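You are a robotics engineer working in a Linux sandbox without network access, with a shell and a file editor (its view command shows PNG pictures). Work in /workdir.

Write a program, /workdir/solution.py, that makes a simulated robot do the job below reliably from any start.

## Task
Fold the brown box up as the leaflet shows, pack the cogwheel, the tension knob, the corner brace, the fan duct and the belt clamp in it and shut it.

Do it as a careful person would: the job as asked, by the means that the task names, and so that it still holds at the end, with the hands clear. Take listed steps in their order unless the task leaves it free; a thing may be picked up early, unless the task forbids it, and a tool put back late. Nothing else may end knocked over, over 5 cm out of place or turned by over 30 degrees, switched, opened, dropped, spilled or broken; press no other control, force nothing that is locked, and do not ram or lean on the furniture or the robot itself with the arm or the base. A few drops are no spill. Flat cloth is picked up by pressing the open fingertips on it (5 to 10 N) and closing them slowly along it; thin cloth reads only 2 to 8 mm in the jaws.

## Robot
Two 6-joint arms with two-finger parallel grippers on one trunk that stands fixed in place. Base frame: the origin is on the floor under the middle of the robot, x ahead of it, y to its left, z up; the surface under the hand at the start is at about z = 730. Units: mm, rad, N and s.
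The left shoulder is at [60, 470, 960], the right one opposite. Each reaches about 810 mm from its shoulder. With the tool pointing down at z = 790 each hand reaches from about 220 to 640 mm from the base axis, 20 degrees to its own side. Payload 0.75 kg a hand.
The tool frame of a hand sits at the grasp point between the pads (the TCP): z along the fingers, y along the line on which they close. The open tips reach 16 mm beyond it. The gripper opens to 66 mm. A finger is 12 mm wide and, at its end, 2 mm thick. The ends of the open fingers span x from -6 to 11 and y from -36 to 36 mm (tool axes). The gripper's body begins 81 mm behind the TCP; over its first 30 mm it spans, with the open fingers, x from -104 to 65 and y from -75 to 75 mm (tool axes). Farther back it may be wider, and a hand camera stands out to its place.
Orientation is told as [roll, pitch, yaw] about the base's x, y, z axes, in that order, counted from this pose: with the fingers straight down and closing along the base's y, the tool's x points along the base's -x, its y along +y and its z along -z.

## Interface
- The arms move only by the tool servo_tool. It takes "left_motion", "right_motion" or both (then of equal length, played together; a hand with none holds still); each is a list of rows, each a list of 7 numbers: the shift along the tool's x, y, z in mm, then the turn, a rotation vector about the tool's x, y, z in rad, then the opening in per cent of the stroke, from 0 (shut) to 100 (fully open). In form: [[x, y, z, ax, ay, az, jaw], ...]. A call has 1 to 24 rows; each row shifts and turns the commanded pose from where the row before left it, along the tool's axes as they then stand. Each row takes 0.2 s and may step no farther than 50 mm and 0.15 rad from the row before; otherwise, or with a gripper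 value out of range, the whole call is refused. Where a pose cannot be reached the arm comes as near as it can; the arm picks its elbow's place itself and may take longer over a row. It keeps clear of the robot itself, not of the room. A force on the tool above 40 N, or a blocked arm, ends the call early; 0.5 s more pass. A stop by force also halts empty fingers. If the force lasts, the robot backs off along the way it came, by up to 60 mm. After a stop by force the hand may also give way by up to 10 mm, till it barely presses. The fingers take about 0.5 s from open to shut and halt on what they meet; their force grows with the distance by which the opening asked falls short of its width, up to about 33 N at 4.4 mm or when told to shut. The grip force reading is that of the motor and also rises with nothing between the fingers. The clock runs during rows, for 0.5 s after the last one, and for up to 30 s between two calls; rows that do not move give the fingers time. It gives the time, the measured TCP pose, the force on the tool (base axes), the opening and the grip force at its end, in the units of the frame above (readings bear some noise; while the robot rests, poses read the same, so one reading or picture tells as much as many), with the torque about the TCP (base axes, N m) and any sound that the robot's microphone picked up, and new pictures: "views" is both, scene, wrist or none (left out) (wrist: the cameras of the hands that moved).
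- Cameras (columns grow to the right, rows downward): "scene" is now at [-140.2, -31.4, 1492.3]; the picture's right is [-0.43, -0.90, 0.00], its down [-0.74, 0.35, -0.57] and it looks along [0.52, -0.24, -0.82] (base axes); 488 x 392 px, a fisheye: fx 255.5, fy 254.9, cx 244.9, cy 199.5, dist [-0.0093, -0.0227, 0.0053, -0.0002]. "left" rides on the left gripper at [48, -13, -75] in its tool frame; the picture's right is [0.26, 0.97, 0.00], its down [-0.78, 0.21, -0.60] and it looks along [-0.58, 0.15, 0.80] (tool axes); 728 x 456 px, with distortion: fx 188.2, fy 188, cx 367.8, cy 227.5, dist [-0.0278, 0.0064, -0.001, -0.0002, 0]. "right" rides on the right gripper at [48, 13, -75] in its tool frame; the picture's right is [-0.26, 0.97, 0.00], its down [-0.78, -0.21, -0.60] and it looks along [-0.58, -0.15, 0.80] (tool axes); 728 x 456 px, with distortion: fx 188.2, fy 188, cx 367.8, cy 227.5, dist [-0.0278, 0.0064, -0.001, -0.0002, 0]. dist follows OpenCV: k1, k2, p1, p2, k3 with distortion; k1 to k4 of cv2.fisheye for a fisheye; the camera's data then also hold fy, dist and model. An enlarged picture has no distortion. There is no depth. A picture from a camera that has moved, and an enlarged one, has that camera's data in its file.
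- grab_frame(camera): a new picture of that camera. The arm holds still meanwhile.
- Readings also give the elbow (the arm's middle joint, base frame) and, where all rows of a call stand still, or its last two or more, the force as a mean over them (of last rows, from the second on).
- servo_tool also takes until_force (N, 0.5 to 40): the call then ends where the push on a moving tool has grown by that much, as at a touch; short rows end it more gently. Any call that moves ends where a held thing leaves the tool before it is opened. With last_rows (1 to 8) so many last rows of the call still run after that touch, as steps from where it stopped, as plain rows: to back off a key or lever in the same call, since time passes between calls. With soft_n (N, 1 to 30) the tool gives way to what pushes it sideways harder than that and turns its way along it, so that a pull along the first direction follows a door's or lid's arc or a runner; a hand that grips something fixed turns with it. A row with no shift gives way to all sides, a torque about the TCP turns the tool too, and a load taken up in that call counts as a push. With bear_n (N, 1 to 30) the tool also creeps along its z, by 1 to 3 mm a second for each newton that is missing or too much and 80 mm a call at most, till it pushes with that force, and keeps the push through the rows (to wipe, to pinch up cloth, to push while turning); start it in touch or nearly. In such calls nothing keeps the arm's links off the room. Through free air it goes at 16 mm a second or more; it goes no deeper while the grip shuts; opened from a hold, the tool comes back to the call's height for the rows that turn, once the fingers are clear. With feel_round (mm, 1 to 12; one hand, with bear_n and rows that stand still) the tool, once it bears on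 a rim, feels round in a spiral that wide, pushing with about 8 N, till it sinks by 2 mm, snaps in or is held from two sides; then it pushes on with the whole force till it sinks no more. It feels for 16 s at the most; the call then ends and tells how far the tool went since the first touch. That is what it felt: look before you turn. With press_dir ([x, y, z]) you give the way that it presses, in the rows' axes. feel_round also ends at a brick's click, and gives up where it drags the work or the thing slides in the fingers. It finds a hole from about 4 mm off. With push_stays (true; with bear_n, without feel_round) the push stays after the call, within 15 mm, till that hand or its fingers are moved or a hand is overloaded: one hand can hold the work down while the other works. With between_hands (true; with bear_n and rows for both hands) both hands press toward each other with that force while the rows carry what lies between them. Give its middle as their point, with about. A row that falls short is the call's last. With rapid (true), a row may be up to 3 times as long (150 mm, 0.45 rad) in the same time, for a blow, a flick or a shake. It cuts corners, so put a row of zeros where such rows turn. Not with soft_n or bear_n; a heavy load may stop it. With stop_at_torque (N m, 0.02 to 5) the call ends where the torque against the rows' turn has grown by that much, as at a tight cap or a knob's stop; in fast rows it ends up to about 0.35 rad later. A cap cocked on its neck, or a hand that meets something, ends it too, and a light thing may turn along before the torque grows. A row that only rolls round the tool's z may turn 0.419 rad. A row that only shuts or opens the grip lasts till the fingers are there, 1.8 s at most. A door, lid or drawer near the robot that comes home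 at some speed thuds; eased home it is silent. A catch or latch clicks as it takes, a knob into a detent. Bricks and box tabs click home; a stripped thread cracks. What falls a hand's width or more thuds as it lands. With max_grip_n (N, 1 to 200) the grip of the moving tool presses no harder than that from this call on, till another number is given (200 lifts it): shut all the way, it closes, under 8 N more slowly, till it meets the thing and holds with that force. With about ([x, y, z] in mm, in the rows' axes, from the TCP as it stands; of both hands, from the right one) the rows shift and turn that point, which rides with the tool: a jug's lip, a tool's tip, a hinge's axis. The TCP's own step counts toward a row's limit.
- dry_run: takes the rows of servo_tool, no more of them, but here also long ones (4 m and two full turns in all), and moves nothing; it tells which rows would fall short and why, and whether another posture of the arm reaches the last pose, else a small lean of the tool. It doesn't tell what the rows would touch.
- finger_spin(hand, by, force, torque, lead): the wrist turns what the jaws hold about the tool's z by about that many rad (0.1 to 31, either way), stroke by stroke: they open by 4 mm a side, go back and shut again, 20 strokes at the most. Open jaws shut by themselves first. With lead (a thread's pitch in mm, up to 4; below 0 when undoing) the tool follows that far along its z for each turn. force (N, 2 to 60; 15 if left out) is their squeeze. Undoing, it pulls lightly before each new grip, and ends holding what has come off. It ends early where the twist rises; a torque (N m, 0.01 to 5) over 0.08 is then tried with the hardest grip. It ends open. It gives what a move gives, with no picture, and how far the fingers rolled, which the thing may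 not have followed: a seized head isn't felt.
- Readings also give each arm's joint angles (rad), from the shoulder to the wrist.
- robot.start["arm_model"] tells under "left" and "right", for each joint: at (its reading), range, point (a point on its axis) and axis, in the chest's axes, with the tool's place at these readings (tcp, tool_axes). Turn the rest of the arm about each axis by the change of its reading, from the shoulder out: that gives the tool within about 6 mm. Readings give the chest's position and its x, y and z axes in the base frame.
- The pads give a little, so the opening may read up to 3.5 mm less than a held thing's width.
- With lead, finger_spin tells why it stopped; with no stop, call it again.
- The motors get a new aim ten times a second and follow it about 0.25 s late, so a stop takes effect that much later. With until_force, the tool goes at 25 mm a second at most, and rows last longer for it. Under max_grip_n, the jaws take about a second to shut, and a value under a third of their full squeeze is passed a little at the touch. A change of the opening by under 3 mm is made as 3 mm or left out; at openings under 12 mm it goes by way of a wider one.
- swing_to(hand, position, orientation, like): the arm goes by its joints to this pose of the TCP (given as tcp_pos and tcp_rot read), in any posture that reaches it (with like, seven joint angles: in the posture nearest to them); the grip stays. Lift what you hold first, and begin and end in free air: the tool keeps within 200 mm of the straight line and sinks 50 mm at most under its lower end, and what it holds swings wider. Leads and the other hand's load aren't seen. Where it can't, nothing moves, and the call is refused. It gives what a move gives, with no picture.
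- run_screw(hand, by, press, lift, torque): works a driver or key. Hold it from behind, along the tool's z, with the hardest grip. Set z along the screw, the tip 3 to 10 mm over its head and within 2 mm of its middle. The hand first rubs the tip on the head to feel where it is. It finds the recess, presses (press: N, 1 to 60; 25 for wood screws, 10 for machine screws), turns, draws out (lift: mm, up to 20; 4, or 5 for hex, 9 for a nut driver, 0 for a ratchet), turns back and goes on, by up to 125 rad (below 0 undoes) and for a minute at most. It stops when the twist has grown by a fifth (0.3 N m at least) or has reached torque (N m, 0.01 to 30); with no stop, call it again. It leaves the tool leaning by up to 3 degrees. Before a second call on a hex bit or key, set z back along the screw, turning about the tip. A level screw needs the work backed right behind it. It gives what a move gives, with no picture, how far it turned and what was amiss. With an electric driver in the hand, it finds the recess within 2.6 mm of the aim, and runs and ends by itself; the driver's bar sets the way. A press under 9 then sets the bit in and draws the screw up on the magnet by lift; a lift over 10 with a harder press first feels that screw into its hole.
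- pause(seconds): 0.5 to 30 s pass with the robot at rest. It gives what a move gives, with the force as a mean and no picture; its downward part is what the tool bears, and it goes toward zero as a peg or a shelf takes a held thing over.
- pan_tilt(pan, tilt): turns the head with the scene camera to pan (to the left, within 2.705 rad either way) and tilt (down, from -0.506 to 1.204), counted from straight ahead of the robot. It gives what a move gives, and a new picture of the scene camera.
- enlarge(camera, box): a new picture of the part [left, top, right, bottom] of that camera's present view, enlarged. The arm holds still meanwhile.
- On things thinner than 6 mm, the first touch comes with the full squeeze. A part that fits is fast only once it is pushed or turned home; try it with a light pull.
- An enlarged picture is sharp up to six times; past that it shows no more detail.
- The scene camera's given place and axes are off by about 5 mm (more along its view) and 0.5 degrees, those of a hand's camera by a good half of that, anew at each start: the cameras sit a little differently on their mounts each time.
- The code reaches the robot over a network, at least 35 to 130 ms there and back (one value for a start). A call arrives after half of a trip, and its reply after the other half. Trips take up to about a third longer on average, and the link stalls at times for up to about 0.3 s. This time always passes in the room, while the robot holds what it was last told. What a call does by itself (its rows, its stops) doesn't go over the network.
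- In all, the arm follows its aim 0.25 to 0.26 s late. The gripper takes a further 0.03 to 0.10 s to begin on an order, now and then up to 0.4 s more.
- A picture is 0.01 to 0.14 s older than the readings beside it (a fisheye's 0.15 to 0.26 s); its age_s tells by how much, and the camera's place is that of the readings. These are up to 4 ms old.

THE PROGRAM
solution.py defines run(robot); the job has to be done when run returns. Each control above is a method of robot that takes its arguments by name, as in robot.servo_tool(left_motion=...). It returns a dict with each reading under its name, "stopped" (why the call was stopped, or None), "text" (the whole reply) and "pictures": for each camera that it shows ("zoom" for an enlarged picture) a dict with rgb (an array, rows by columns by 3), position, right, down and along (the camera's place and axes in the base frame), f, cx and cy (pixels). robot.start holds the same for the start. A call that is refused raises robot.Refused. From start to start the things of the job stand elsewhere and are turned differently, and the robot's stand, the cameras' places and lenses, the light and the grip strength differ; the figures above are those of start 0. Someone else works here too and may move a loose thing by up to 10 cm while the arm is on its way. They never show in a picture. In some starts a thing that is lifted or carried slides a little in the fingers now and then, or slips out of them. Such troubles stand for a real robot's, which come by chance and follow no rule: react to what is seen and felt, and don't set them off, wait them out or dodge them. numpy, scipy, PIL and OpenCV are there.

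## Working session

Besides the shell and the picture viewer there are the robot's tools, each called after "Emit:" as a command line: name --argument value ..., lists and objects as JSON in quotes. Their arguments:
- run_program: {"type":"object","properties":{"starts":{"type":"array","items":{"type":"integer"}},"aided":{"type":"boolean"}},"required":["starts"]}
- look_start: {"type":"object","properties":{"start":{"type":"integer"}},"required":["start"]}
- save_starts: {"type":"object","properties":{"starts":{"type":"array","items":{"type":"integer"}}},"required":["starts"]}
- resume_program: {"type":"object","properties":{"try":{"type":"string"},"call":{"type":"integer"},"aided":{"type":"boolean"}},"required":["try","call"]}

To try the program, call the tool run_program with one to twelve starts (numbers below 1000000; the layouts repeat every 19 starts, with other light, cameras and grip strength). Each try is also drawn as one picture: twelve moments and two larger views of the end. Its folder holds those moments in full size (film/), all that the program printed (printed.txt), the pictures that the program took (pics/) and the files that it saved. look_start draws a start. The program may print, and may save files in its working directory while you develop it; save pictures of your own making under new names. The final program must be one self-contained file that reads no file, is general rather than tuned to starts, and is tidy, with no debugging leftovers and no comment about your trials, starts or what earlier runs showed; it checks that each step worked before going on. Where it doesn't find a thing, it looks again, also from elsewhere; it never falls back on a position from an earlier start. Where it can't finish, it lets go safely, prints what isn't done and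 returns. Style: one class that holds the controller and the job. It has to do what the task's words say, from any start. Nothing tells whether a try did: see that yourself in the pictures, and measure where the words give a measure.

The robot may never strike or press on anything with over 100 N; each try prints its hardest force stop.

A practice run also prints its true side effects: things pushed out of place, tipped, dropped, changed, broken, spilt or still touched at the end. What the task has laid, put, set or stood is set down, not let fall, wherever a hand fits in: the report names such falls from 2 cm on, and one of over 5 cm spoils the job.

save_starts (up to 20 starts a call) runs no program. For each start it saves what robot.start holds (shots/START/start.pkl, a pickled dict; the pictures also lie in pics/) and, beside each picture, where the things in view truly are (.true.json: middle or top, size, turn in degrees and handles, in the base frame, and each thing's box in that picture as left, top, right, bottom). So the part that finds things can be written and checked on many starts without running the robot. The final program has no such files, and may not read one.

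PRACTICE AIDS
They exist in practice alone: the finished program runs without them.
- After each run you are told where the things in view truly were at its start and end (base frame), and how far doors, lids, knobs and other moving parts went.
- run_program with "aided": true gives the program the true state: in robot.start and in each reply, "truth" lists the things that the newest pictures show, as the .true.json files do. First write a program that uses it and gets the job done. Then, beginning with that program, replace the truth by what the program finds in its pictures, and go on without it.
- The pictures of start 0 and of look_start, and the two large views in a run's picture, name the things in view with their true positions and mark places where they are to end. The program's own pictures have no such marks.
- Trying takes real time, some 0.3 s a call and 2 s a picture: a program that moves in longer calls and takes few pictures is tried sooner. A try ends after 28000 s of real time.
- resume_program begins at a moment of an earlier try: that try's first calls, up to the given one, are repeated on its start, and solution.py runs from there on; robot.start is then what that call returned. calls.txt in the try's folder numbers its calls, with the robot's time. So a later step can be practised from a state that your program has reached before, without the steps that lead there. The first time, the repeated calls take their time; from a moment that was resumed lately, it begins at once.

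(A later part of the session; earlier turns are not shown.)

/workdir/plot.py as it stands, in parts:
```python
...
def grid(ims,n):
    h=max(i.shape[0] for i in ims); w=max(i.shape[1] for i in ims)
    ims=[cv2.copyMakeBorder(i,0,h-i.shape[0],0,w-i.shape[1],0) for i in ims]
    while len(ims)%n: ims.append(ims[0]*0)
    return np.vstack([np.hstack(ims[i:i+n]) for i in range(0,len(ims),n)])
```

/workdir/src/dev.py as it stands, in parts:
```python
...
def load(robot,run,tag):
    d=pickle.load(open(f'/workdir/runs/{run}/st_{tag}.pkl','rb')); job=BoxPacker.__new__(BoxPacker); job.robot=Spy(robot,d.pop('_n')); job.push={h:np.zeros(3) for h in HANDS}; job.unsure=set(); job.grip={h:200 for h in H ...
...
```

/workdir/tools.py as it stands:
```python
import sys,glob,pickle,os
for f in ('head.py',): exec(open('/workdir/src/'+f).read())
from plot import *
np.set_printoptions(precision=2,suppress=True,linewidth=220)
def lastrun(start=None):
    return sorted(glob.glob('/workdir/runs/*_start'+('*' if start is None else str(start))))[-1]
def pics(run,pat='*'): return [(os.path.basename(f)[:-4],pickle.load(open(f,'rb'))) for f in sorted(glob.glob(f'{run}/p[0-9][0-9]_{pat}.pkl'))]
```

```bash
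cd /workdir && cat src/see.py src/fold.py
```

```text
    # ---- the cameras

    def hand_view(self, hand, picture=None):
        """A picture of a hand's camera and where that camera truly is."""
        if picture is None:
            picture = self.robot.grab_frame(camera=hand)["pictures"][hand]
        e = self.errors[hand]
        in_tool = np.linalg.inv(chain(hand, self.joints(hand))[0]) @ camera_pose(picture)
        in_tool = frame(turn(e[9:12]) @ in_tool[:3, :3], in_tool[:3, 3] + e[6:9])
        return picture, self.pose(hand) @ in_tool

    def scene_view(self, points):
        """An enlarged picture of the scene camera that holds the points, and where that camera truly is."""
        pixels = project(self.scene, self.scene_error @ camera_pose(self.scene), points)
        middle, half = (pixels.max(0) + pixels.min(0)) / 2, np.ptp(pixels, axis=0).max() / 2 + 2
        size = self.scene["rgb"].shape[1::-1]
        box = np.r_[np.maximum(middle - half, 0), np.minimum(middle + half, size)]
        picture = self.robot.enlarge(camera="scene", box=[int(v) for v in box])["pictures"]["zoom"]
        return picture, self.scene_error @ camera_pose(picture)

    def search(self, profiles, offsets, J, spread, start, rounds=14, wide=True):
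        """The parameters at which most line pieces meet a peak of their profiles (cross-entropy search)."""
        rows, step = np.arange(len(profiles)), offsets[1] - offsets[0]
        sharp = np.maximum(profiles, 0)
        blurred = gaussian_filter1d(sharp, 3, axis=1) * 1.5
        mean, cov = np.zeros(len(spread)), np.diag(spread ** 2) * (1 if wide else 0.1)
        for k in range(rounds):
            table = blurred if wide and k < 6 else sharp
            tried = self.rng.multivariate_normal(mean, cov, 5000 if wide and k < 3 else 800)
            at = np.clip((tried @ J.T - offsets[0]) / step, 0, len(offsets) - 1.001)
            low = at.astype(int)
            score = (table[rows, low] + (at - low) * (table[rows, low + 1] - table[rows, low])).sum(1)
            best = tried[np.argsort(0.25 * (((tried + start) / spread) ** 2).sum(1) - score)[:60]]
            mean, cov = best.mean(0), np.cov(best.T) + 0.1 * cov
        at = np.clip(np.round((J @ mean - offsets[0]) / step).astype(int), 0, len(offsets) - 1)
        return mean, profiles[rows, at]

    def place_camera(self, picture, pose, spread):
        """Fits a camera's pose to the dark lines of the flat blank; gives it with its information matrix."""
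        shades, brown = brown_shades(picture)
        ends = []
        for a, b, width in DARK_LINES:
            cuts = np.linspace(vec(*a, CARD), vec(*b, CARD), max(1, round(np.hypot(*np.subtract(a, b)) / 22)) + 1)
            ends += [(p, q, width) for p, q in zip(cuts, cuts[1:])]
        A, B = (apply(self.box, [e[i] for e in ends]) for i in (0, 1))
        widths, middle, along = np.array([e[2] for e in ends]), (A + B) / 2, unit(B - A)
        moved = np.zeros(6)
        for reach in (34, 20, 18):
            sight = middle - pose[:3, 3]
            normal = unit(np.cross(along, sight))
            offsets = np.arange(-reach, reach + 0.1, 0.5)
            points = (A[:, None, None] + (B - A)[:, None, None] * np.linspace(0.05, 0.95, 12)[:, None]
                      + normal[:, None, None] * offsets[:, None, None])
            pixels = project(picture, pose, points)
            light, seen = sample(shades, pixels).mean(2), sample(brown, pixels).min(2)
            sigma = 2 * np.maximum(widths * np.abs((normal * np.cross(along, Z)).sum(1)) / 2.2,
                                   0.8 * np.linalg.norm(sight, axis=1) / picture["f"])
            profiles = np.array([np.tanh(gaussian_filter1d(g, s, order=2, mode="nearest") * s * s / 0.03)
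                                 * (gaussian_filter1d(v, 1.2 * s, mode="nearest") > 0.97)
                                 for g, v, s in zip(light, seen, sigma)])
            J = -np.c_[normal, np.cross(sight, normal)]
            step, scores = self.search(profiles, offsets, J, spread, moved, wide=reach > 30)
            moved += step
            pose = frame(turn(step[3:]) @ pose[:3, :3], pose[:3, 3] + step[:3])
        good = scores > 0.2
        if good.sum() < 20 or good.sum() < 0.8 * (scores != 0).sum():
            return None
        return pose, J[good].T @ J[good] / 0.6 ** 2

    def find_blank(self):
        """Finds the flat blank by matching its dark lines in a top view of the table."""
        low, high, step = vec(100, -680), vec(700, 260), 2.0
        picture, pose = self.scene_view([vec(x, y, TABLE) for x in (210, 620) for y in (-600, 150)])
        gx, gy = np.meshgrid(*(np.arange(a, b, step) for a, b in zip(low, high)), indexing="ij")
        pixels = project(picture, pose, np.stack([gx, gy, 0 * gx + TABLE + CARD], -1))
        light, seen = (sample(image, pixels) for image in brown_shades(picture))
        seen = cv2.erode(seen, np.ones((9, 9))) > 0.9
        dark = (np.tanh((cv2.GaussianBlur(light, (0, 0), 3) - cv2.GaussianBlur(light, (0, 0), 1)) / 0.02) * seen)
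        dark, best = np.float32(dark), []
        for yaw in np.radians(np.arange(-180, 180, 1.5)):
            lines, R = np.zeros((321, 321), np.float32), turn(Z * yaw)[:2, :2]
            for a, b, _ in DARK_LINES:
                cv2.line(lines, *(tuple(int(v) for v in (R @ p / step + 160)[::-1] * 16) for p in (a, b)), 1, 1, shift=4)
            lines = cv2.GaussianBlur(lines, (0, 0), 1) - cv2.GaussianBlur(lines, (0, 0), 3)
            match = cv2.filter2D(dark, -1, lines, borderType=cv2.BORDER_CONSTANT)
            best.append((match.max(), yaw, np.unravel_index(match.argmax(), match.shape)))
        _, yaw, cell = max(best)
        self.box = frame(turn(Z * yaw), (*(low + step * np.array(cell)), TABLE))
        fit = self.place_camera(picture, pose, vec(3, 3, 3, 0.005, 0.005, 0.02))
        return fit and (np.linalg.inv(self.box) @ fit[0], fit[1], camera_pose(picture))

    def calibrate(self, scene_fit):
        """Looks at the blank from several postures and works out the errors of both arms and all cameras."""
        views = []
        for hand in HANDS:
            for offset, lean, heading, roll in (
                    ((0, 10, 190), 0.25, 0.0, 0.0), ((-30, 50, 120), 0.55, -0.7, -0.5), ((20, -20, 130), 0.2, 0.8, -1.3),
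                    ((30, 40, 110), 0.5, 0.7, -0.8), ((10, 0, 150), 0.0, 0.0, -0.2), ((-20, 30, 110), 0.1, 0.0, 1.0),
                    ((0, 60, 150), 0.4, -0.3, 1.9)):
                T = self.viewpoint(hand, offset, lean, heading, roll)
                if T is None:
                    continue
                self.travel(hand, T, STROKE, views="wrist")
                picture, pose = self.hand_view(hand, self.now["pictures"][hand])
                fit = self.place_camera(picture, pose, vec(7, 7, 5, 0.04, 0.04, 0.04))
                if fit:
                    in_tool = np.linalg.inv(chain(hand, self.joints(hand))[0]) @ camera_pose(picture)
                    views.append((hand, self.joints(hand), in_tool, np.linalg.inv(self.box) @ fit[0], fit[1]))
                    self.adjust(views, scene_fit)
            self.move(hand, [(frame(p=(0, 0, 60)) @ self.pose_at(hand, self.aim[hand]), None)])
            self.travel(hand, self.park_pose(hand))
        self.views = views
        if min(sum(v[0] == h for v in views) for h in HANDS) < 4:
            raise Unfinished("the hands' cameras did not make out the blank")

    def viewpoint(self, hand, offset, lean, heading, roll):
        """A pose over the blank, leaning away from the arm's shoulder, drawn in till the arm reaches it."""
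        s = SIDE[hand]
        tip = self.box[:3, 3] + offset
        tip[0] = np.clip(tip[0], 310, 420)
        for _ in range(12):
            out = unit((tip - shoulder(hand)) * (1, 1, 0))
            R = turn(np.cross(turn(Z * s * heading) @ out, Z) * lean) @ turn(Z * s * roll) @ DOWN
            q = self.joints_for(hand, frame(R, tip))
            if q is not None and q[2] > 0.7 and q[4] > 0.3:
                return frame(R, tip)
            tip = tip - out * 15 * (q is None or q[2] <= 0.7)
            lean += 0.04 if q is None or q[2] <= 0.7 else -0.08
        return None

    def adjust(self, views, scene_fit):
        """Least squares over all views for the arms' errors, the scene camera's error and the blank's place."""
        one_arm = [0.02, 0.01, 0.01, 0.04, 0.04, 0.04] + [3] * 3 + [0.006] * 3 + [3] * 3 + [0.005] * 3
        spread = np.array(one_arm * 2 + [5] * 3 + [0.009] * 3 + [50, 50, 0.3])
        box, scene = self.box, scene_fit[2]

        def unpack(x):
            self.errors = {"right": x[:18], "left": x[18:36]}
            self.scene_error = frame(p=x[36:39]) @ about(scene[:3, 3], x[39:42])
            self.box = frame(turn(Z * x[44]) @ box[:3, :3], box[:3, 3] + (x[42], x[43], 0))

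        def weight(information):
            noise = np.linalg.inv(information + np.diag(vec(9, 9, 9, 0.05, 0.05, 0.05) ** -2))
            return np.linalg.cholesky(np.linalg.inv(noise + np.diag(vec(0.3, 0.3, 0.3, 1e-3, 1e-3, 1e-3) ** 2))).T

        def misfit(x):
            unpack(x)
            pairs = [(self.scene_error @ scene, scene_fit[0])]
            for hand, q, in_tool, seen, _ in views:
                e = self.errors[hand]
                pairs.append((self.pose_at(hand, q) @ frame(turn(e[9:12]) @ in_tool[:3, :3], in_tool[:3, 3] + e[6:9]), seen))
            out = []
            for (held, seen), w in zip(pairs, weights):
                seen = self.box @ seen
                r = w @ np.r_[seen[:3, 3] - held[:3, 3], cv2.Rodrigues(seen[:3, :3] @ held[:3, :3].T)[0].ravel()]
                out.append(r / (1 + r @ r / 30) ** 0.25)
            return np.concatenate(out + [x / spread])

        weights = [weight(scene_fit[1])] + [weight(v[4]) for v in views]
        x = np.zeros(len(spread))
        x[:36] = np.r_[self.errors["right"], self.errors["left"]]
        for _ in range(4):
            r = misfit(x)
            J = np.array([(misfit(x + d * 1e-3) - r) / 1e-3 for d in np.diag(spread)]).T
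            x = x - np.linalg.lstsq(J, r, rcond=None)[0] * spread
        self.misfit = misfit(x)

    def prepare(self):
        for hand in HANDS:
            self.swing(hand, self.joints_for(hand, self.park_pose(hand)))
        self.now = self.robot.pan_tilt(pan=-0.2, tilt=0.95)
        self.scene = self.now["pictures"]["scene"]
        scene_fit = self.find_blank()
        if not scene_fit:
            raise Unfinished("the flat box was not found")
        self.calibrate(scene_fit)

    # ---- folding

    def panel(self, name, **angles):
        """Where a panel of the flat blank now is."""
        return self.box @ panel_frames({**self.angles, **angles})[name]

    def crease(self, name):
        """A frame at the middle of a flap's crease: x toward its free edge when flat, z up."""
        out = np.cross(Z, vec(*PANELS[name][2], 0))
        return self.box @ frame(np.array([out, np.cross(Z, out), Z]).T, (*FLAPS[name][0], 0))

    @staticmethod
    def astride(crease, outer, lean, gap, style):
        """The pose with the fingers across a crease, the outer fingertip at (x, z), leaning inward."""
        closing = vec(np.cos(lean), 0, np.sin(lean))
        return crease @ tool_pose(vec(outer[0], 0, outer[1]) - closing * gap / 2, np.cross(Y, closing), closing, style)

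    def lever(self, name, style, end=54 * DEG):
        """Lifts a flat flap: one fingertip holds the blank down while the other raises the flap by its edge."""
        hand, length, start = "right", FLAPS[name][1], self.angle(name)
        crease = self.crease(name) @ frame(p=(-3, 0, 0))
        inner = vec(-min(60 - length, 20), CARD)
        reach = underside(length, start) - inner
        overlap = reach[1] + reach[0] * CARD / np.hypot(*reach)

        def at(angle, wider=0, up=0):
            reach = underside(length, angle) - inner
            lean = np.arctan2(reach[1], reach[0]) - np.arcsin(overlap / np.hypot(*reach))
            gap = np.sqrt(reach @ reach - overlap ** 2) + wider
            return self.astride(crease, inner + gap * vec(np.cos(lean), np.sin(lean)) + (0, up), lean, gap, style), gap

        T, gap = at(start)
        outside = [self.astride(crease, (inner[0] + gap + x, z), -0.1, gap, style) for x, z in ((10, 60), (10, 6), (10, 0), (0, 0))]
        press = -20 * Z - 2 * crease[:3, 0]
        self.travel(hand, outside[0], gap)
        self.move(hand, [(outside[1], gap)], rest=1)
        self.move(hand, [(outside[2], gap, -4 * Z), (outside[3], gap, -4 * Z - 2 * crease[:3, 0]), (T, gap, -20 * Z)], 25, rest=1, **V)
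        look(self) if 0 else None; sh(self,hand,name,'down')
        self.play({hand: [(self.aim[hand], 0, press)] * 3}, grip=G, **V); sh(self,hand,name,'shut')
        for aa in np.array_split(np.linspace(start, end, 8)[1:], NS):
            self.move(hand, [(at(a)[0], 0, press - 7 * min(a / 0.5, 1) * Z) for a in aa], 30, grip=G, **V); sh(self,hand,name,'lev')
        self.move(hand, [(at(end)[0], self.now[hand + "_width"], press / 4)], rest=1, grip=3)
        self.back_off(hand)

    def scoop(self, name, style):
        """Closes the fingers on a raised flap and so sets it upright; tells how far from the crease the tips are."""
        hand, length, start, crease = "right", FLAPS[name][1], self.angle(name), self.crease(name)
        bite = 0.38 * length
        first = min(underside(length, start)[1] - 4.5, bite)

        def at(angle, before=0, beyond=0):
            edge = underside(length, angle)
            height = edge[1] - np.interp(angle / DEG, (45, 75), (first, bite))
            inner = (height - CARD / 2) / np.tan(angle) - CARD / 2 / np.sin(angle)
            gap = max(edge[0] - inner, CARD) + before + beyond
            return self.astride(crease, (max(edge[0], inner + CARD) + beyond, height), 0, gap, style), gap

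        T, gap = at(start, 9, 7)
        self.travel(hand, frame(p=(0, 0, 55)) @ T, gap)
        self.move(hand, [(T, gap)], 80, rest=1)
        self.move(hand, [(at(a)[0], max(at(a)[1] - 6, 0), -np.interp(a / DEG, (40, 60), (0, 6)) * Z)
                         for a in np.linspace(start, np.pi / 2, 8)], 25, rest=2, **V); sh(self,hand,name,'scoop')
        return length - bite

    def flap_style(self, name):
        crease, length = self.crease(name), FLAPS[name][1]
        return self.easiest("right", lambda style: [self.astride(crease, tip, lean * DEG, gap, style) for tip, lean, gap in (
            ((length + 12, 0), -5, 60), ((length, 5), 10, 58), ((length - 10, 25), 22, 55), ((20, 35), 34, 50), ((-20, 18), 43, 5))])

    def tip_over(self, name, style, radius, peak, left):
        """Bends a pinched flap over to `peak`, holds it till it has set, and lets go at the angle `left`."""
        hand, crease, steep = "right", self.crease(name), 133 * DEG

        def at(angle, push=5):
            lean = min(angle, steep) - np.pi / 2
            gap = CARD + 10 * np.tan(angle - np.pi / 2 - lean)
            return self.astride(crease, underside(radius, angle), lean, gap, style), 0, -push * Z

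        def reached():
            x, _, z = apply(np.linalg.inv(crease) @ self.pose(hand), (0, style[0] * self.now[hand + "_width"] / 2, TIP))
            return np.arctan2(z - CARD / 2, x) + np.arcsin(CARD / 2 / radius)

        self.move(hand, [at(a) for a in np.linspace(np.pi / 2, min(peak, steep), 5)[1:]], 50, rest=1)
        if peak > steep:
            self.move(hand, [at(steep, 10)])
            push = 14
            for _ in range(4):
                self.move(hand, [at(peak, push)], 20, rest=2, grip=8, **V); sh(self,hand,name,f'peak {reached()/DEG:.0f} push {push:.0f}')
                missing = (peak - reached()) / DEG
                if missing < 1.5 or push >= 28:
                    break
                push = min(push + 2 + 0.8 * missing, 28)
        self.now = self.robot.pause(seconds=14)
        top = reached()
        self.move(hand, [at(a) for a in np.linspace(min(peak, steep), left, 4)], 50)
        T = at(left)[0]
        self.move(hand, [(T, 18), (T, 18), (T @ frame(p=(0, 0, -40)), 18)], 80)
        return top

    def angle(self, name):
        return self.angles.get(name, 0) + (self.angles.get("top", 0) if name == "inner" else 0)

    def ear_grip(self, name, angle, style):
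        _, (_, y), axis, _ = PANELS[name]
        k = 1 if name[-1] == "+" else -1
        return self.panel(name, **{name: angle}) @ tool_pose(vec(k * 116, y + axis[0] * 30, CARD / 2), -k * X, Z, style)

    def turn_ear(self, name, style, peak, left):
        """Pinches an ear from above, turns it in to `peak`, holds it till it has set and lets go."""
        hand, start = "right", self.angle(name)
        T, push = self.ear_grip(name, start, style), -6 * Z
        self.travel(hand, T @ frame(p=(0, 0, -45)), 26)
        self.move(hand, [(T, 26)], 80, rest=1)
        self.move(hand, [(T, 0), (T, 0), (T, 0), (T, 0, push)], 40, **V); show(self,'pinched',hand)
        self.move(hand, [(self.ear_grip(name, a, style), 0, push) for a in np.linspace(start, peak, 9)[1:]], 50, rest=1, **V); show(self,'peak',hand)
        self.now = self.robot.pause(seconds=14)
        self.move(hand, [(self.ear_grip(name, a, style), 0, push) for a in np.linspace(peak, left, 4)[1:]], 60)
        T = self.ear_grip(name, left, style)
        self.move(hand, [(T, 0), (T, 18), (T, 18), (T @ frame(p=(0, 0, -40)), 18)], 80)
```

```bash
cd /workdir && cat src/roll.py src/dev.py src/x13.py src/x15.py src/x12.py
```

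```text
    def shift(self, hand, goal):
        """Slides the box to `goal` by its front wall."""
        grip = tool_pose(vec(0, 78, 25), -Z, Y, self.easiest(
            hand, lambda style: [box @ tool_pose(vec(0, 78, 25), -Z, Y, style) for box in (self.box, goal)]))
        T, push = self.box @ grip, -3 * Z
        self.travel(hand, frame(p=(0, 0, 60)) @ T, 30)
        self.move(hand, [(T, 30), (T, 0), (T, 0), (T, 0, push)], 100, rest=1)
        self.move(hand, [(blend(self.box, goal, s) @ grip, 0, push) for s in np.linspace(0, 1, 5)[1:]], 60, rest=1)
        self.box = goal
        self.move(hand, [(goal @ grip, 30), (goal @ grip, 30), (frame(p=(0, 0, 60)) @ goal @ grip, 30)], 100)

    def pin(self, hand, T, gap, force):
        """Sets the fingertips down at T and leaves them pressing."""
        self.travel(hand, frame(p=(0, 0, 70)) @ T, gap)
        self.move(hand, [(frame(p=(0, 0, 8)) @ T, gap)], 100)
        self.move(hand, [(T, gap), (T, gap, -force * Z)], 30, rest=1)

    def unpin(self, hand):
        T = self.pose_at(hand, self.aim[hand])
        self.move(hand, [(T, None), (frame(p=(0, 0, 70)) @ T, None)], 100)

    def front_crease(self):
        return self.box @ frame(np.array([Y, -X, Z]).T, (0, 81.5, 0))

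    def on_inner(self, front, fold, y):
        """(x, z) from the front crease of a point on the inner wall's outer face."""
        top = min(0.85 * fold, np.pi / 2)
        return apply(panel_frames({"front": front, "top": top, "inner": fold - top})["inner"], (0, y, 0))[1:] - (81.5, 0)

    def lift_front(self, style):
        hand, crease, gap, lean = "left", self.front_crease(), 56, -40 * DEG
        edge = self.on_inner(self.angle("front"), self.angle("inner"), 176)

        def at(tip):
            return self.astride(crease, tip, lean, gap, style), gap

        self.travel(hand, at((edge[0] + 15, 60))[0], gap)
        self.move(hand, [at((edge[0] + 10, 8))], rest=1)
        self.move(hand, [at((edge[0] + 8, 1.5)) + (-3 * Z,), at((edge[0] - 0.8 * edge[1] - 2, 1.5))], 25, rest=1, **V); sf(self, 'edge')
        self.move(hand, [at((edge[0] - 17, 22))], 30, **V); sf(self, 'lift')
        for a in np.array_split(np.radians(np.linspace(25, 92, 8)), 4):
            self.move(hand, [at(self.on_inner(b, 22 * DEG, 156)) for b in a], 40, **V); sf(self, 'lift')
        self.now = self.robot.pause(seconds=4)
        self.move(hand, [at(self.on_inner(b * DEG, 22 * DEG, 156)) for b in (70, 50)] + [at((90, 70)), at((100, 120))], 60)

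    def roll_front(self, style):
        hand, crease = "left", self.front_crease()

        def inner_at(tip, lean, gap):
            return self.astride(crease, tip + gap * vec(np.cos(lean), np.sin(lean)), lean, gap, style), gap

        def at(front, fold):
            tip = self.on_inner(front, fold, 169) + (2 * max(np.cos(fold), 0), 0)
            outer = self.on_inner(front, 0, 126.6)[0] + np.interp(fold / DEG, (120, 150, 180), (9, 3, 0))
            lean = np.interp(front + fold, np.radians((90, 180)), (-35 * DEG, 0))
            gap = np.clip((outer - tip[0]) / np.cos(lean), 4, 62)
            return inner_at(tip, lean, gap) + (-np.interp(fold / DEG, (90, 150), (0, 12)) * Z,)

        start, fold = self.angle("front"), self.angle("inner")
        first, gap, _ = at(start - 12 * DEG, fold)
        self.travel(hand, frame(p=15 * crease[:3, 0] + 45 * Z) @ first, gap)
        self.move(hand, [(first, gap)], 80)
        self.move(hand, [at(a, fold) for a in np.linspace(start, np.pi / 2, 4)], 40, **V); sf(self, 'rise')
        for chunk in np.array_split(np.linspace(fold, np.pi, 11)[1:], 5):
            self.move(hand, [at(np.pi / 2, b) for b in chunk], 40, **V); sf(self, f'over {chunk[-1]/DEG:.0f}')
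        T, _, push = at(np.pi / 2, np.pi)
        self.move(hand, [(T, 0, push)], 40, rest=3, **V); sf(self, 'pinch')

import pickle, os, time, sys
np.set_printoptions(precision=1, suppress=True, linewidth=220)
TN={'left side':'side+','right side':'side-','left front ear':'front ear+','right front ear':'front ear-','left back ear':'back ear+','right back ear':'back ear-','front wall':'front','wall top':'top','inner wall':'inner','back wall':'back','lid':'lid','left lid wing':'wing+','right lid wing':'wing-','lid flap':'flap'}
class Spy:
    def __init__(s,robot,n0=0): s.r=robot; s.start=robot.start; s.Refused=robot.Refused; s.n=n0; s.truth={}; s.log=[]; s.note(robot.start)
    def note(s,r):
        s.fresh={t['name']:t for t in (r.get('truth') or [])}; s.truth.update(s.fresh)
    def __getattr__(s,name):
        def f(**k):
            r=getattr(s.r,name)(**k); s.n+=1; s.note(r)
            if r.get('stopped'): print('   !!',s.n,name,r['stopped'])
            elif name=='servo_tool':
                extra=[l for l in r['text'].split('\n') if not l.startswith(('stops so far','clock','left_','right_','chest','head','left joints','right joints'))]
                if extra: print('   ::',s.n,extra)
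            return r
        return f
def save(job,tag):
    d={k:v for k,v in job.__dict__.items() if k!='robot'}; d['_n']=job.robot.n
    pickle.dump(d,open(f'st_{tag}.pkl','wb')); print(f'[saved {tag} at call {job.robot.n}, t={job.now["clock"]}]')
def load(robot,run,tag):
    d=pickle.load(open(f'/workdir/runs/{run}/st_{tag}.pkl','rb')); job=BoxPacker.__new__(BoxPacker); job.robot=Spy(robot,d.pop('_n')); job.push={h:np.zeros(3) for h in HANDS}; job.unsure=set(); job.grip={h:200 for h in HANDS}; job.__dict__.update(d); return job
def tstate(job):
    T=job.robot.fresh; b=T.get('brown box')
    s=f"box {b['centre']} {b['yaw']-180 if b['yaw']>0 else b['yaw']+180} tilt {b.get('tilt')}" if b else 'box ?'
    return s+' | '+' '.join(f"{TN[k[10:]]}={v['now']:.0f}" for k,v in T.items() if k[10:] in TN and abs(v['now'])>0.5)
def tips(job,h):
    T=np.linalg.inv(job.box)@job.pose(h); w=job.now[h+'_width']/2
    return f"{h[0]} tips {apply(T,[0,w,TIP])} {apply(T,[0,-w,TIP])} w {2*w:.1f} gf {job.now[h+'_grip_force']} F {job.box[:3,:3].T@np.array(job.now[h+'_wrist_force'])}"
def show(job,tag,*hs): print(f'{job.robot.n} {tag}:',' ; '.join(tips(job,h) for h in hs),tstate(job))
def snap(job,tag,r=170,c=(0,0,20)):
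    v=job.scene_view([apply(job.box,vec(*c)+[a*r,b*r,0]) for a,b in ((1,0),(-1,0),(0,1),(0,-1))]); keep(job,tag,v); return v
def keep(job,tag,v):
    job.robot.log.append(tag); n=len(job.robot.log)
    cv2.imwrite(f'p{n:02d}_{tag}.png',v[0]['rgb'][:,:,::-1]); pickle.dump(dict(view=v,truth=job.robot.fresh,box=job.box,angles=dict(job.angles),tools={h:(job.pose(h),job.now[h+'_width']) for h in HANDS}),open(f'p{n:02d}_{tag}.pkl','wb'))
def two_tips(job,a,b,lean=0.0,flip=1):
    """pose+gap with the pads' tips at a and b (box frame)"""
    a,b=vec(*a),vec(*b); c=unit(b-a); down=unit(-Z+c*c[2]); down=turn(c*lean)@down
    return job.box@tool_pose((a+b)/2,down,c*flip), float(np.linalg.norm(b-a))

def ang(job,n):
    return [v['now'] for k,v in job.robot.truth.items() if TN.get(k[10:])==n][0]
def sync(job):
    b=job.robot.truth['brown box']; job.box=frame(turn(Z*np.radians(b['yaw']-180 if b['yaw']>0 else b['yaw']+180)),(*b['centre'][:2],730))
    job.angles.update({TN[k[10:]]:v['now']*DEG for k,v in job.robot.truth.items() if k[10:] in TN})
V=dict(views='scene'); rad=np.radians
def look(job,tag=''):
    job.robot.grab_frame(camera='scene'); sync(job); print(job.robot.n,'=>',tag,tstate(job))
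def sh(job,h,name,tag):
    b=job.robot.truth['brown box']; box=job.box; job.box=frame(turn(Z*np.radians(b['yaw']-180 if b['yaw']>0 else b['yaw']+180)),(*b['centre'][:2],730)); C=job.crease(name); job.box=box
    T=np.linalg.inv(C)@job.pose(h); w=job.now[h+'_width']/2
    i,o=sorted([apply(T,[0,k*w,TIP])[[0,2]] for k in (1,-1)],key=lambda p:p[0])
    print(f"  {job.robot.n} {tag} in {i} out {o} w {2*w:.1f} gf {job.now[h+'_grip_force']} F {C[:3,:3].T@np.array(job.now[h+'_wrist_force'])} box {b['centre'][:2]}",[round(ang(job,n),1) for n in (('front','top','inner') if name=='inner' else (name,))])
def carry(job,h,goal):
    T=job.pose_at(h,job.aim[h]); G=np.linalg.inv(job.box)@T
    job.move(h,[(blend(job.box,goal,s)@G,0) for s in np.linspace(0,1,5)[1:]],60,rest=1); job.box=goal
def place(x,y,t): return frame(turn(Z*t*DEG),(x,y,TABLE))
def sf(job,tag,h='left'):
    T=np.linalg.inv(job.front_crease())@job.pose(h); w=job.now[h+'_width']/2
    i,o=sorted([apply(T,[0,k*w,TIP])[[0,2]] for k in (1,-1)],key=lambda p:p[0])
    b=job.robot.truth['brown box']
    print(f"  {job.robot.n} {tag} in {i} out {o} F {job.box[:3,:3].T@np.array(job.now[h+'_wrist_force'])} box {b['centre']} {b['yaw']} {b.get('tilt')}",[round(ang(job,n)) for n in ('front','top','inner','back','lid')],job.now.get('sound',''))
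G=10; NS=1
NS=1
def run(robot):
    job=load(robot,'039_start18','seated'); look(job); h='right'
    job.shift(h,place(338,-125,10)); job.travel(h,job.park_pose(h)); look(job,'shift')
    for n,peak in (('wing+',150),('wing-',150),('flap',156)):
        style=job.flap_style(n); print(n,style)
        job.lever(n,style); look(job,'lever')
        r=job.scoop(n,style); look(job,'scoop'); job.tip_over(n,style,r,peak*DEG,95*DEG); look(job,'set'); snap(job,n,r=200,c=(0,-120,20)); save(job,n)
def run(robot):
    job=load(robot,'042_start18','shifted'); h='right'
    for name,R in (('rail x',turn(Z*np.pi/2)@DOWN),('rail y cam back',DOWN),('rail y cam fwd',turn(Z*np.pi*0.98)@DOWN)):
        out=[]
        for y in (-450,-400,-350,-300,-250,-200,-150,-100,0):
            lo,hi=170,360
            for _ in range(5):
                x=(lo+hi)/2; rows=[]; T=job.sent[h]
                for G in (frame(R,(380,y,900)),frame(R,(380,y,746)),frame(R,(x,y,746))):
                    s=np.linalg.inv(T)@G; rows.append([*s[:3,3].tolist(),*rotvec(s[:3,:3]).tolist(),90]); T=G
                try: t=robot.dry_run(right_motion=rows)['text']
                except robot.Refused as e: t=str(e)
                if 'body' in t or 'short' in t: lo=x
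                else: hi=x
            out.append(round(hi))
        print(name,out)
    print(t[:600])
def run(robot):
    job=load(robot,'038_start18','front'); look(job); h='right'
    T=job.box@tool_pose(vec(0,77,49),-Z,X); T=T@frame(turn(Z*np.pi*(job.roll_for(h,T)<0)))
    job.move(h,[(frame(p=(0,0,40))@job.pose(h),60)]); job.travel(h,frame(p=(0,0,40))@T,60); job.move(h,[(frame(p=(0,0,5))@T,60)],60)
    for f in (5,12,20,28):
        job.move(h,[(T,60,-f*Z)],30,rest=2,**V); print(f,tips(job,h),[ang(job,n) for n in ('front','top','inner')])
    print(job.now['text'])
    job.move(h,[(T,60),(frame(p=(0,0,40))@T,60)]); job.travel(h,job.park_pose(h)); look(job); job.robot.pause(seconds=20); look(job); print([ang(job,n) for n in ('front','top','inner')]); save(job,'seated')
    print({k:v for k,v in job.robot.truth.items() if 'inner' in k or k=='brown box'})
```

```bash
cd /workdir && ls start0 start0/pics v shots/18 shots/18/pics; cat vw.py; cat pr; ls runs/042_start18 runs/042_start18/film; python3 -c "
import json;d=json.load(open('shots/18/pics/000_scene.true.json'));
for t in (d if isinstance(d,list) else d.get('things',d)): print(t)"
```

```text
shots/18:
pics
start.pkl

shots/18/pics:
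000_left.json
000_left.png
000_left.true.json
000_right.json
000_right.png
000_right.true.json
000_scene.json
000_scene.png
000_scene.true.json

start0:
pics

start0/pics:
000_left.json
000_left.png
000_right.json
000_right.png
000_scene.json
000_scene.png

v:
a.png
b.png
m1.png
m2.png
from tools import *
run=lastrun() if len(sys.argv)<2 or sys.argv[1]=='-' else sorted(glob.glob('/workdir/runs/'+sys.argv[1]+'*'))[-1]
pat=sys.argv[2] if len(sys.argv)>2 else '*'
n=int(sys.argv[3]) if len(sys.argv)>3 else 3
sc=float(sys.argv[4]) if len(sys.argv)>4 else 1
ims=[]
for f in sorted(glob.glob(f'{run}/p[0-9]*_{pat}.png')):
    im=cv2.imread(f); im=np.clip(im*(130/max(im.mean(),1)) ,0,255).astype(np.uint8) if im.mean()<110 else im
    im=cv2.resize(im,None,fx=sc,fy=sc,interpolation=cv2.INTER_AREA)
    cv2.putText(im,os.path.basename(f)[:-4],(4,16),0,0.55,(0,255,255),2); ims.append(im)
cv2.imwrite('v/a.png',grid(ims,min(n,len(ims)))); print(run,len(ims))
#!/bin/bash
# print the newest run's output
cat $(ls -d /workdir/runs/*_start${1:-*} | tail -1)/printed.txt
runs/042_start18:
calls.txt
film
film.png
pics
printed.txt
solution.py
st_shifted.pkl

runs/042_start18/film:
00_402s.png
01_402s.png
02_414s.png
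03_429s.png
04_446s.png
05_485s.png
06_503s.png
07_539s.png
08_556s.png
09_573s.png
10_594s.png
11_594s.png
{'name': 'brown box', 'centre': [404.0, -144.0, 731.0], 'size': [173.0, 163.0, 3.0], 'yaw': 170.0, 'tilt': 0, 'foot_top_z': [730.0, 733.0], 'box': [319, 157, 374, 214]}
{'name': 'cogwheel', 'centre': [613.0, 172.0, 738.0], 'size': [41.0, 41.0, 17.0], 'yaw': -156.0, 'tilt': 0, 'foot_top_z': [730.0, 747.0], 'box': [280, 113, 291, 122]}
{'name': 'brown box inside', 'top': [404.0, -146.0, 733.0], 'size': [146.0, 126.0], 'yaw': 170.0}
{'name': 'tension knob', 'centre': [462.0, 131.0, 738.0], 'size': [34.0, 34.0, 17.0], 'yaw': 95.0, 'tilt': 0, 'foot_top_z': [730.0, 747.0], 'box': [279, 141, 288, 150]}
{'name': 'corner brace', 'centre': [564.0, 105.0, 739.0], 'size': [40.0, 40.0, 18.0], 'yaw': -170.0, 'tilt': 0, 'foot_top_z': [730.0, 748.0], 'box': [292, 123, 304, 135]}
{'name': 'fan duct', 'centre': [473.0, 245.0, 738.0], 'size': [38.0, 40.0, 17.0], 'yaw': 7.0, 'tilt': 0, 'foot_top_z': [730.0, 747.0], 'box': [251, 128, 263, 140]}
{'name': 'belt clamp', 'centre': [398.0, 122.0, 738.0], 'size': [42.0, 24.0, 17.0], 'yaw': 79.0, 'tilt': 0, 'foot_top_z': [730.0, 747.0], 'box': [274, 153, 287, 164]}
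{'name': 'brown box right side', 'centre': [297.0, -125.0, 731.0], 'moves': 'turns', 'axis': [0.18, 0.98, 0.0], 'pivot': [319.0, -129.0, 731.0], 'now': -0.0, 'shut_open': [90.0, 0.0], 'box': [315, 190, 359, 224]}
{'name': 'top bearing', 'centre': [375.0, 360.0, 735.0], 'size': [22.0, 22.0, 11.0], 'yaw': -90.0, 'tilt': 0, 'foot_top_z': [730.0, 741.0]}
{'name': 'bed spacer', 'centre': [440.0, 375.0, 738.0], 'size': [16.0, 16.0, 16.0], 'yaw': -90.0, 'tilt': 0, 'foot_top_z': [730.0, 746.0]}
{'name': 'hand knob', 'centre': [315.0, 360.0, 739.0], 'size': [28.0, 28.0, 18.0], 'yaw': -90.0, 'tilt': 0, 'foot_top_z': [730.0, 748.0], 'box': [207, 150, 215, 159]}
{'name': 'brown box right front ear', 'centre': [316.0, -20.0, 731.0], 'handles': [[324.0, 1.0, 731.0]], 'moves': 'turns', 'axis': [0.98, -0.18, 0.0], 'pivot': [310.0, -48.0, 731.0], 'now': -0.0, 'shut_open': [90.0, 0.0], 'box': [301, 183, 320, 200]}
{'name': 'brown box front wall', 'centre': [423.0, -42.0, 731.0], 'moves': 'turns', 'axis': [0.98, -0.18, 0.0], 'pivot': [419.0, -64.0, 731.0], 'now': -0.0, 'shut_open': [90.0, 0.0], 'box': [308, 151, 339, 191]}
{'name': 'brown box right back ear', 'centre': [278.0, -227.0, 731.0], 'handles': [[279.0, -246.0, 731.0]], 'moves': 'turns', 'axis': [-0.98, 0.18, 0.0], 'pivot': [282.0, -202.0, 731.0], 'now': 0.0, 'shut_open': [90.0, 0.0], 'box': [354, 214, 370, 229]}
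{'name': 'brown box wall top', 'centre': [427.0, -16.0, 731.0], 'moves': 'turns', 'axis': [0.98, -0.18, 0.0], 'pivot': [427.0, -20.0, 731.0], 'now': -0.0, 'shut_open': [90.0, 0.0], 'box': [307, 151, 328, 183]}
{'name': 'brown box back wall', 'centre': [386.0, -247.0, 731.0], 'moves': 'turns', 'axis': [-0.98, 0.18, 0.0], 'pivot': [390.0, -225.0, 731.0], 'now': -0.0, 'shut_open': [90.0, 0.0], 'box': [358, 179, 383, 220]}
```

View /workdir/runs/042_start18/film.png

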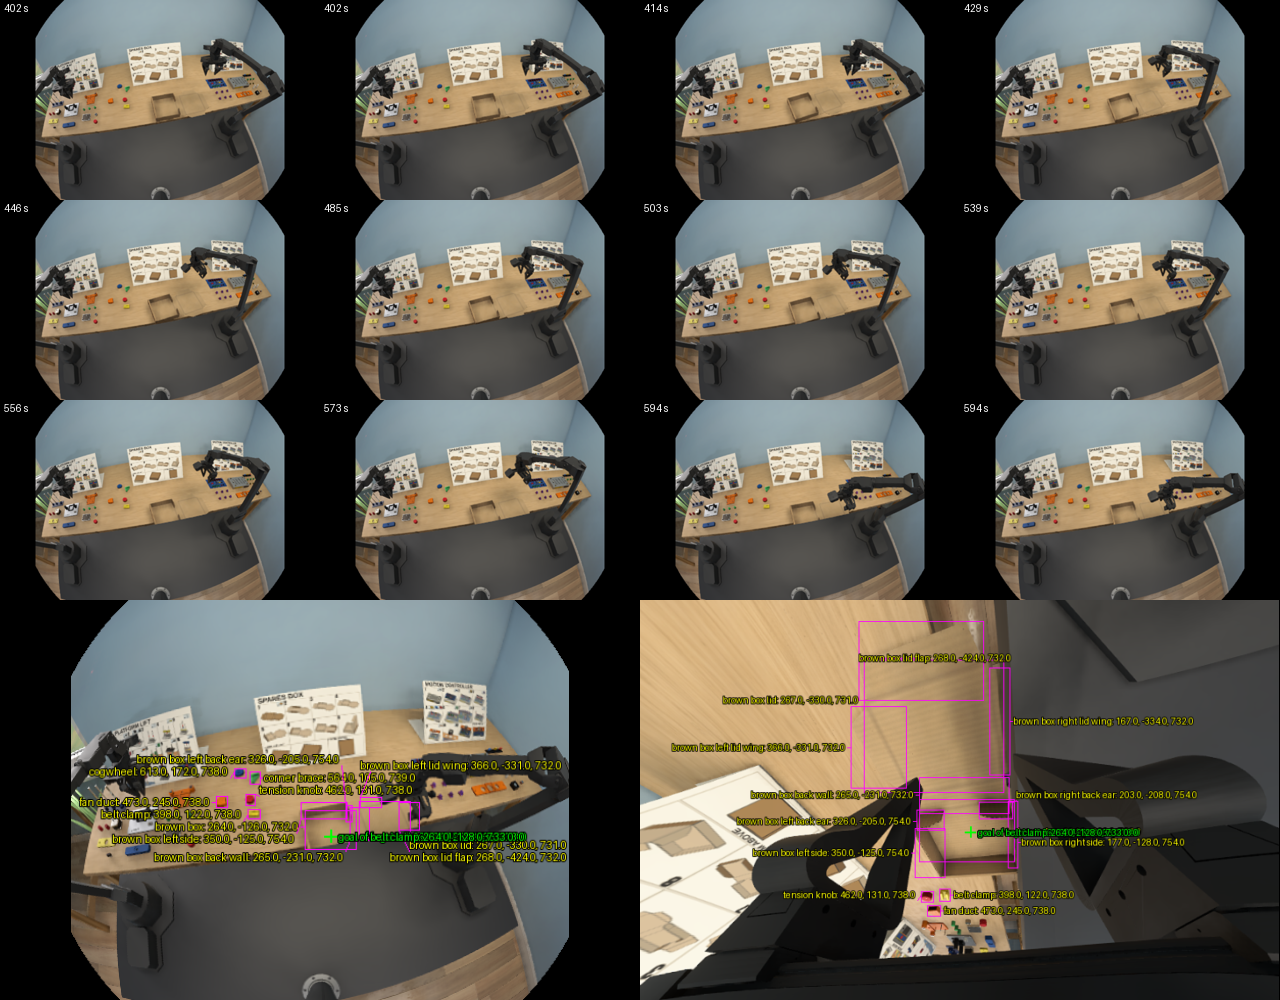

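```bash
cd /workdir && ls runs/002_start0 runs/003_start0 runs/003_start0/pics | head -50; cat tools.py; cat src/x14.py; cat runs/041_start18/printed.txt | tail -30
```

```text
runs/002_start0:
calls.txt
film
film.png
pics
printed.txt
solution.py

runs/003_start0:
calls.txt
film
film.png
pics
printed.txt
solution.py

runs/003_start0/pics:
000_left.json
000_left.png
000_right.json
000_right.png
000_scene.json
000_scene.png
002_scene.json
002_scene.png
003_zoom.json
003_zoom.png
004_zoom.json
004_zoom.png
006_right.json
006_right.png
008_right.json
008_right.png
009_zoom.json
009_zoom.png
010_zoom.json
010_zoom.png
011_zoom.json
011_zoom.png
012_zoom.json
012_zoom.png
013_zoom.json
013_zoom.png
014_zoom.json
014_zoom.png
import sys,glob,pickle,os
for f in ('head.py',): exec(open('/workdir/src/'+f).read())
from plot import *
np.set_printoptions(precision=2,suppress=True,linewidth=220)
def lastrun(start=None):
    return sorted(glob.glob('/workdir/runs/*_start'+('*' if start is None else str(start))))[-1]
def pics(run,pat='*'): return [(os.path.basename(f)[:-4],pickle.load(open(f,'rb'))) for f in sorted(glob.glob(f'{run}/p[0-9][0-9]_{pat}.pkl'))]
def trial(self,name,style,bias,G,end=13*DEG):
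        hand, length, start = "right", FLAPS[name][1], 0
        crease = self.crease(name) @ frame(p=(-3, 0, 0))
        inner = vec(-min(60 - length, 20), CARD)
        def at(angle):
            reach = underside(length, angle) - inner
            lean = np.arctan2(reach[1], reach[0])+bias
            gap = np.hypot(*reach)
            return self.astride(crease, inner + gap * vec(np.cos(lean), np.sin(lean)), lean, gap, style), gap
        T, gap = at(start)
        outside = [self.astride(crease, (inner[0] + gap + x, z), -0.1, gap, style) for x, z in ((10, 60), (10, 6), (10, 0), (0, 0))]
        press = -20 * Z - 2 * crease[:3, 0]
        self.travel(hand, outside[0], gap)
        self.move(hand, [(outside[1], gap)], rest=1)
        self.move(hand, [(outside[2], gap, -4 * Z), (outside[3], gap, -4 * Z - 2 * crease[:3, 0]), (T, gap, -20 * Z)], 25, rest=1)
        def st():
            A=np.linalg.inv(crease)@self.pose(hand); w=self.now[hand+'_width']/2
            i,o=sorted([apply(A,[0,k*w,TIP])[[0,2]] for k in (1,-1)],key=lambda p:p[0]); return f'{i} {o}'
        s=st()
        try:
            self.play({hand: [(self.aim[hand], 0, press)] * 3}, grip=G); s+=' | '+st()
            self.move(hand, [(at(a)[0], 0, press-3*Z) for a in np.linspace(start, end, 3)[1:]], 30, grip=G,rest=1); s+=' | '+st()
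            self.move(hand, [(at(0)[0], self.now[hand + "_width"]+8, press / 4)], rest=1, grip=3)
        except Stopped as e: s+=' stop'
        print(name,style[0],round(style[1]/DEG),'bias',round(bias/DEG,1),G,s)
        self.back_off(hand); self.travel(hand,frame(p=(0,-100,100))@self.pose(hand))
        self.robot.grab_frame(camera='scene'); sync(self)
def run(robot):
    job=load(robot,'039_start18','seated'); look(job); h='right'
    job.shift(h,place(338,-125,10)); job.travel(h,job.park_pose(h)); look(job,'shift'); save(job,'shifted')
    for tilt,bias,G in ((0,0,10),(-20,0,10),(20,0,10),(0,-1,10),(-20,-1,10),(20,-1,10),(0,1,10),(0,0,13),(-20,-1,13),(0,-2,10)):
        for n,flip in (('wing+',-1),('wing-',1)):
            try: trial(job,n,(flip,tilt*DEG),bias*DEG,G)
            except (Stopped,Unfinished) as e: print(n,e); job.back_off(h)
    look(job)
165 =>  box [334.0, -146.0, 732.0] 1.0 tilt 0 | 
171 => shift box [336.0, -126.0, 732.0] 9.0 tilt 0 | 
wing+ (-1, -0.3490658503988659)
  174 down in [-18.8   4.5] out [37.7  2.3] w 56.6 gf 0.1 F [15.8  3.7 19.1] box [336.0, -126.0] [0.6]
  175 shut in [-18.2   4.4] out [37.7  2.3] w 55.9 gf 9.2 F [17.9  3.9 18.7] box [336.0, -126.0] [0.7]
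  176 lev in [-20.2   5.3] out [-20.2   5.3] w 0.0 gf 6.5 F [-2.1  1.6 22. ] box [338.0, -126.0] [0.2]
179 => lever box [338.0, -126.0, 732.0] 10.0 tilt 0 | back ear+=86 back ear-=84 side+=89 side-=89
Traceback (most recent call last):
  File "solution.py", line 835, in run
    r=job.scoop(n,style); look(job,'scoop'); job.tip_over(n,style,r,peak*DEG,95*DEG); look(job,'set'); snap(job,n,r=200,c=(0,-120,20)); save(job,n)
  File "solution.py", line 633, in scoop
    self.travel(hand, frame(p=(0, 0, 55)) @ T, gap)
    ~~~~~~~~~~~^^^^^^^^^^^^^^^^^^^^^^^^^^^^^^^^^^^^
  File "solution.py", line 355, in travel
    raise Unfinished(f"the {hand} arm does not reach")
<run_path>.Unfinished: the right arm does not reach
```

```bash
cd /workdir && python3 -c "
import cv2,glob
from plot import *
ims=[cv2.imread(f) for f in sorted(glob.glob('runs/003_start0/pics/*zoom.png'))]
print([i.shape for i in ims])
ims=[cv2.resize(i,(480,int(480*i.shape[0]/i.shape[1]))) for i in ims]
cv2.imwrite('v/a.png',grid(ims,3))
"
```

```text
[(488, 488, 3), (488, 488, 3), (453, 728, 3), (453, 728, 3), (453, 728, 3), (453, 728, 3), (453, 728, 3), (453, 728, 3)]
```

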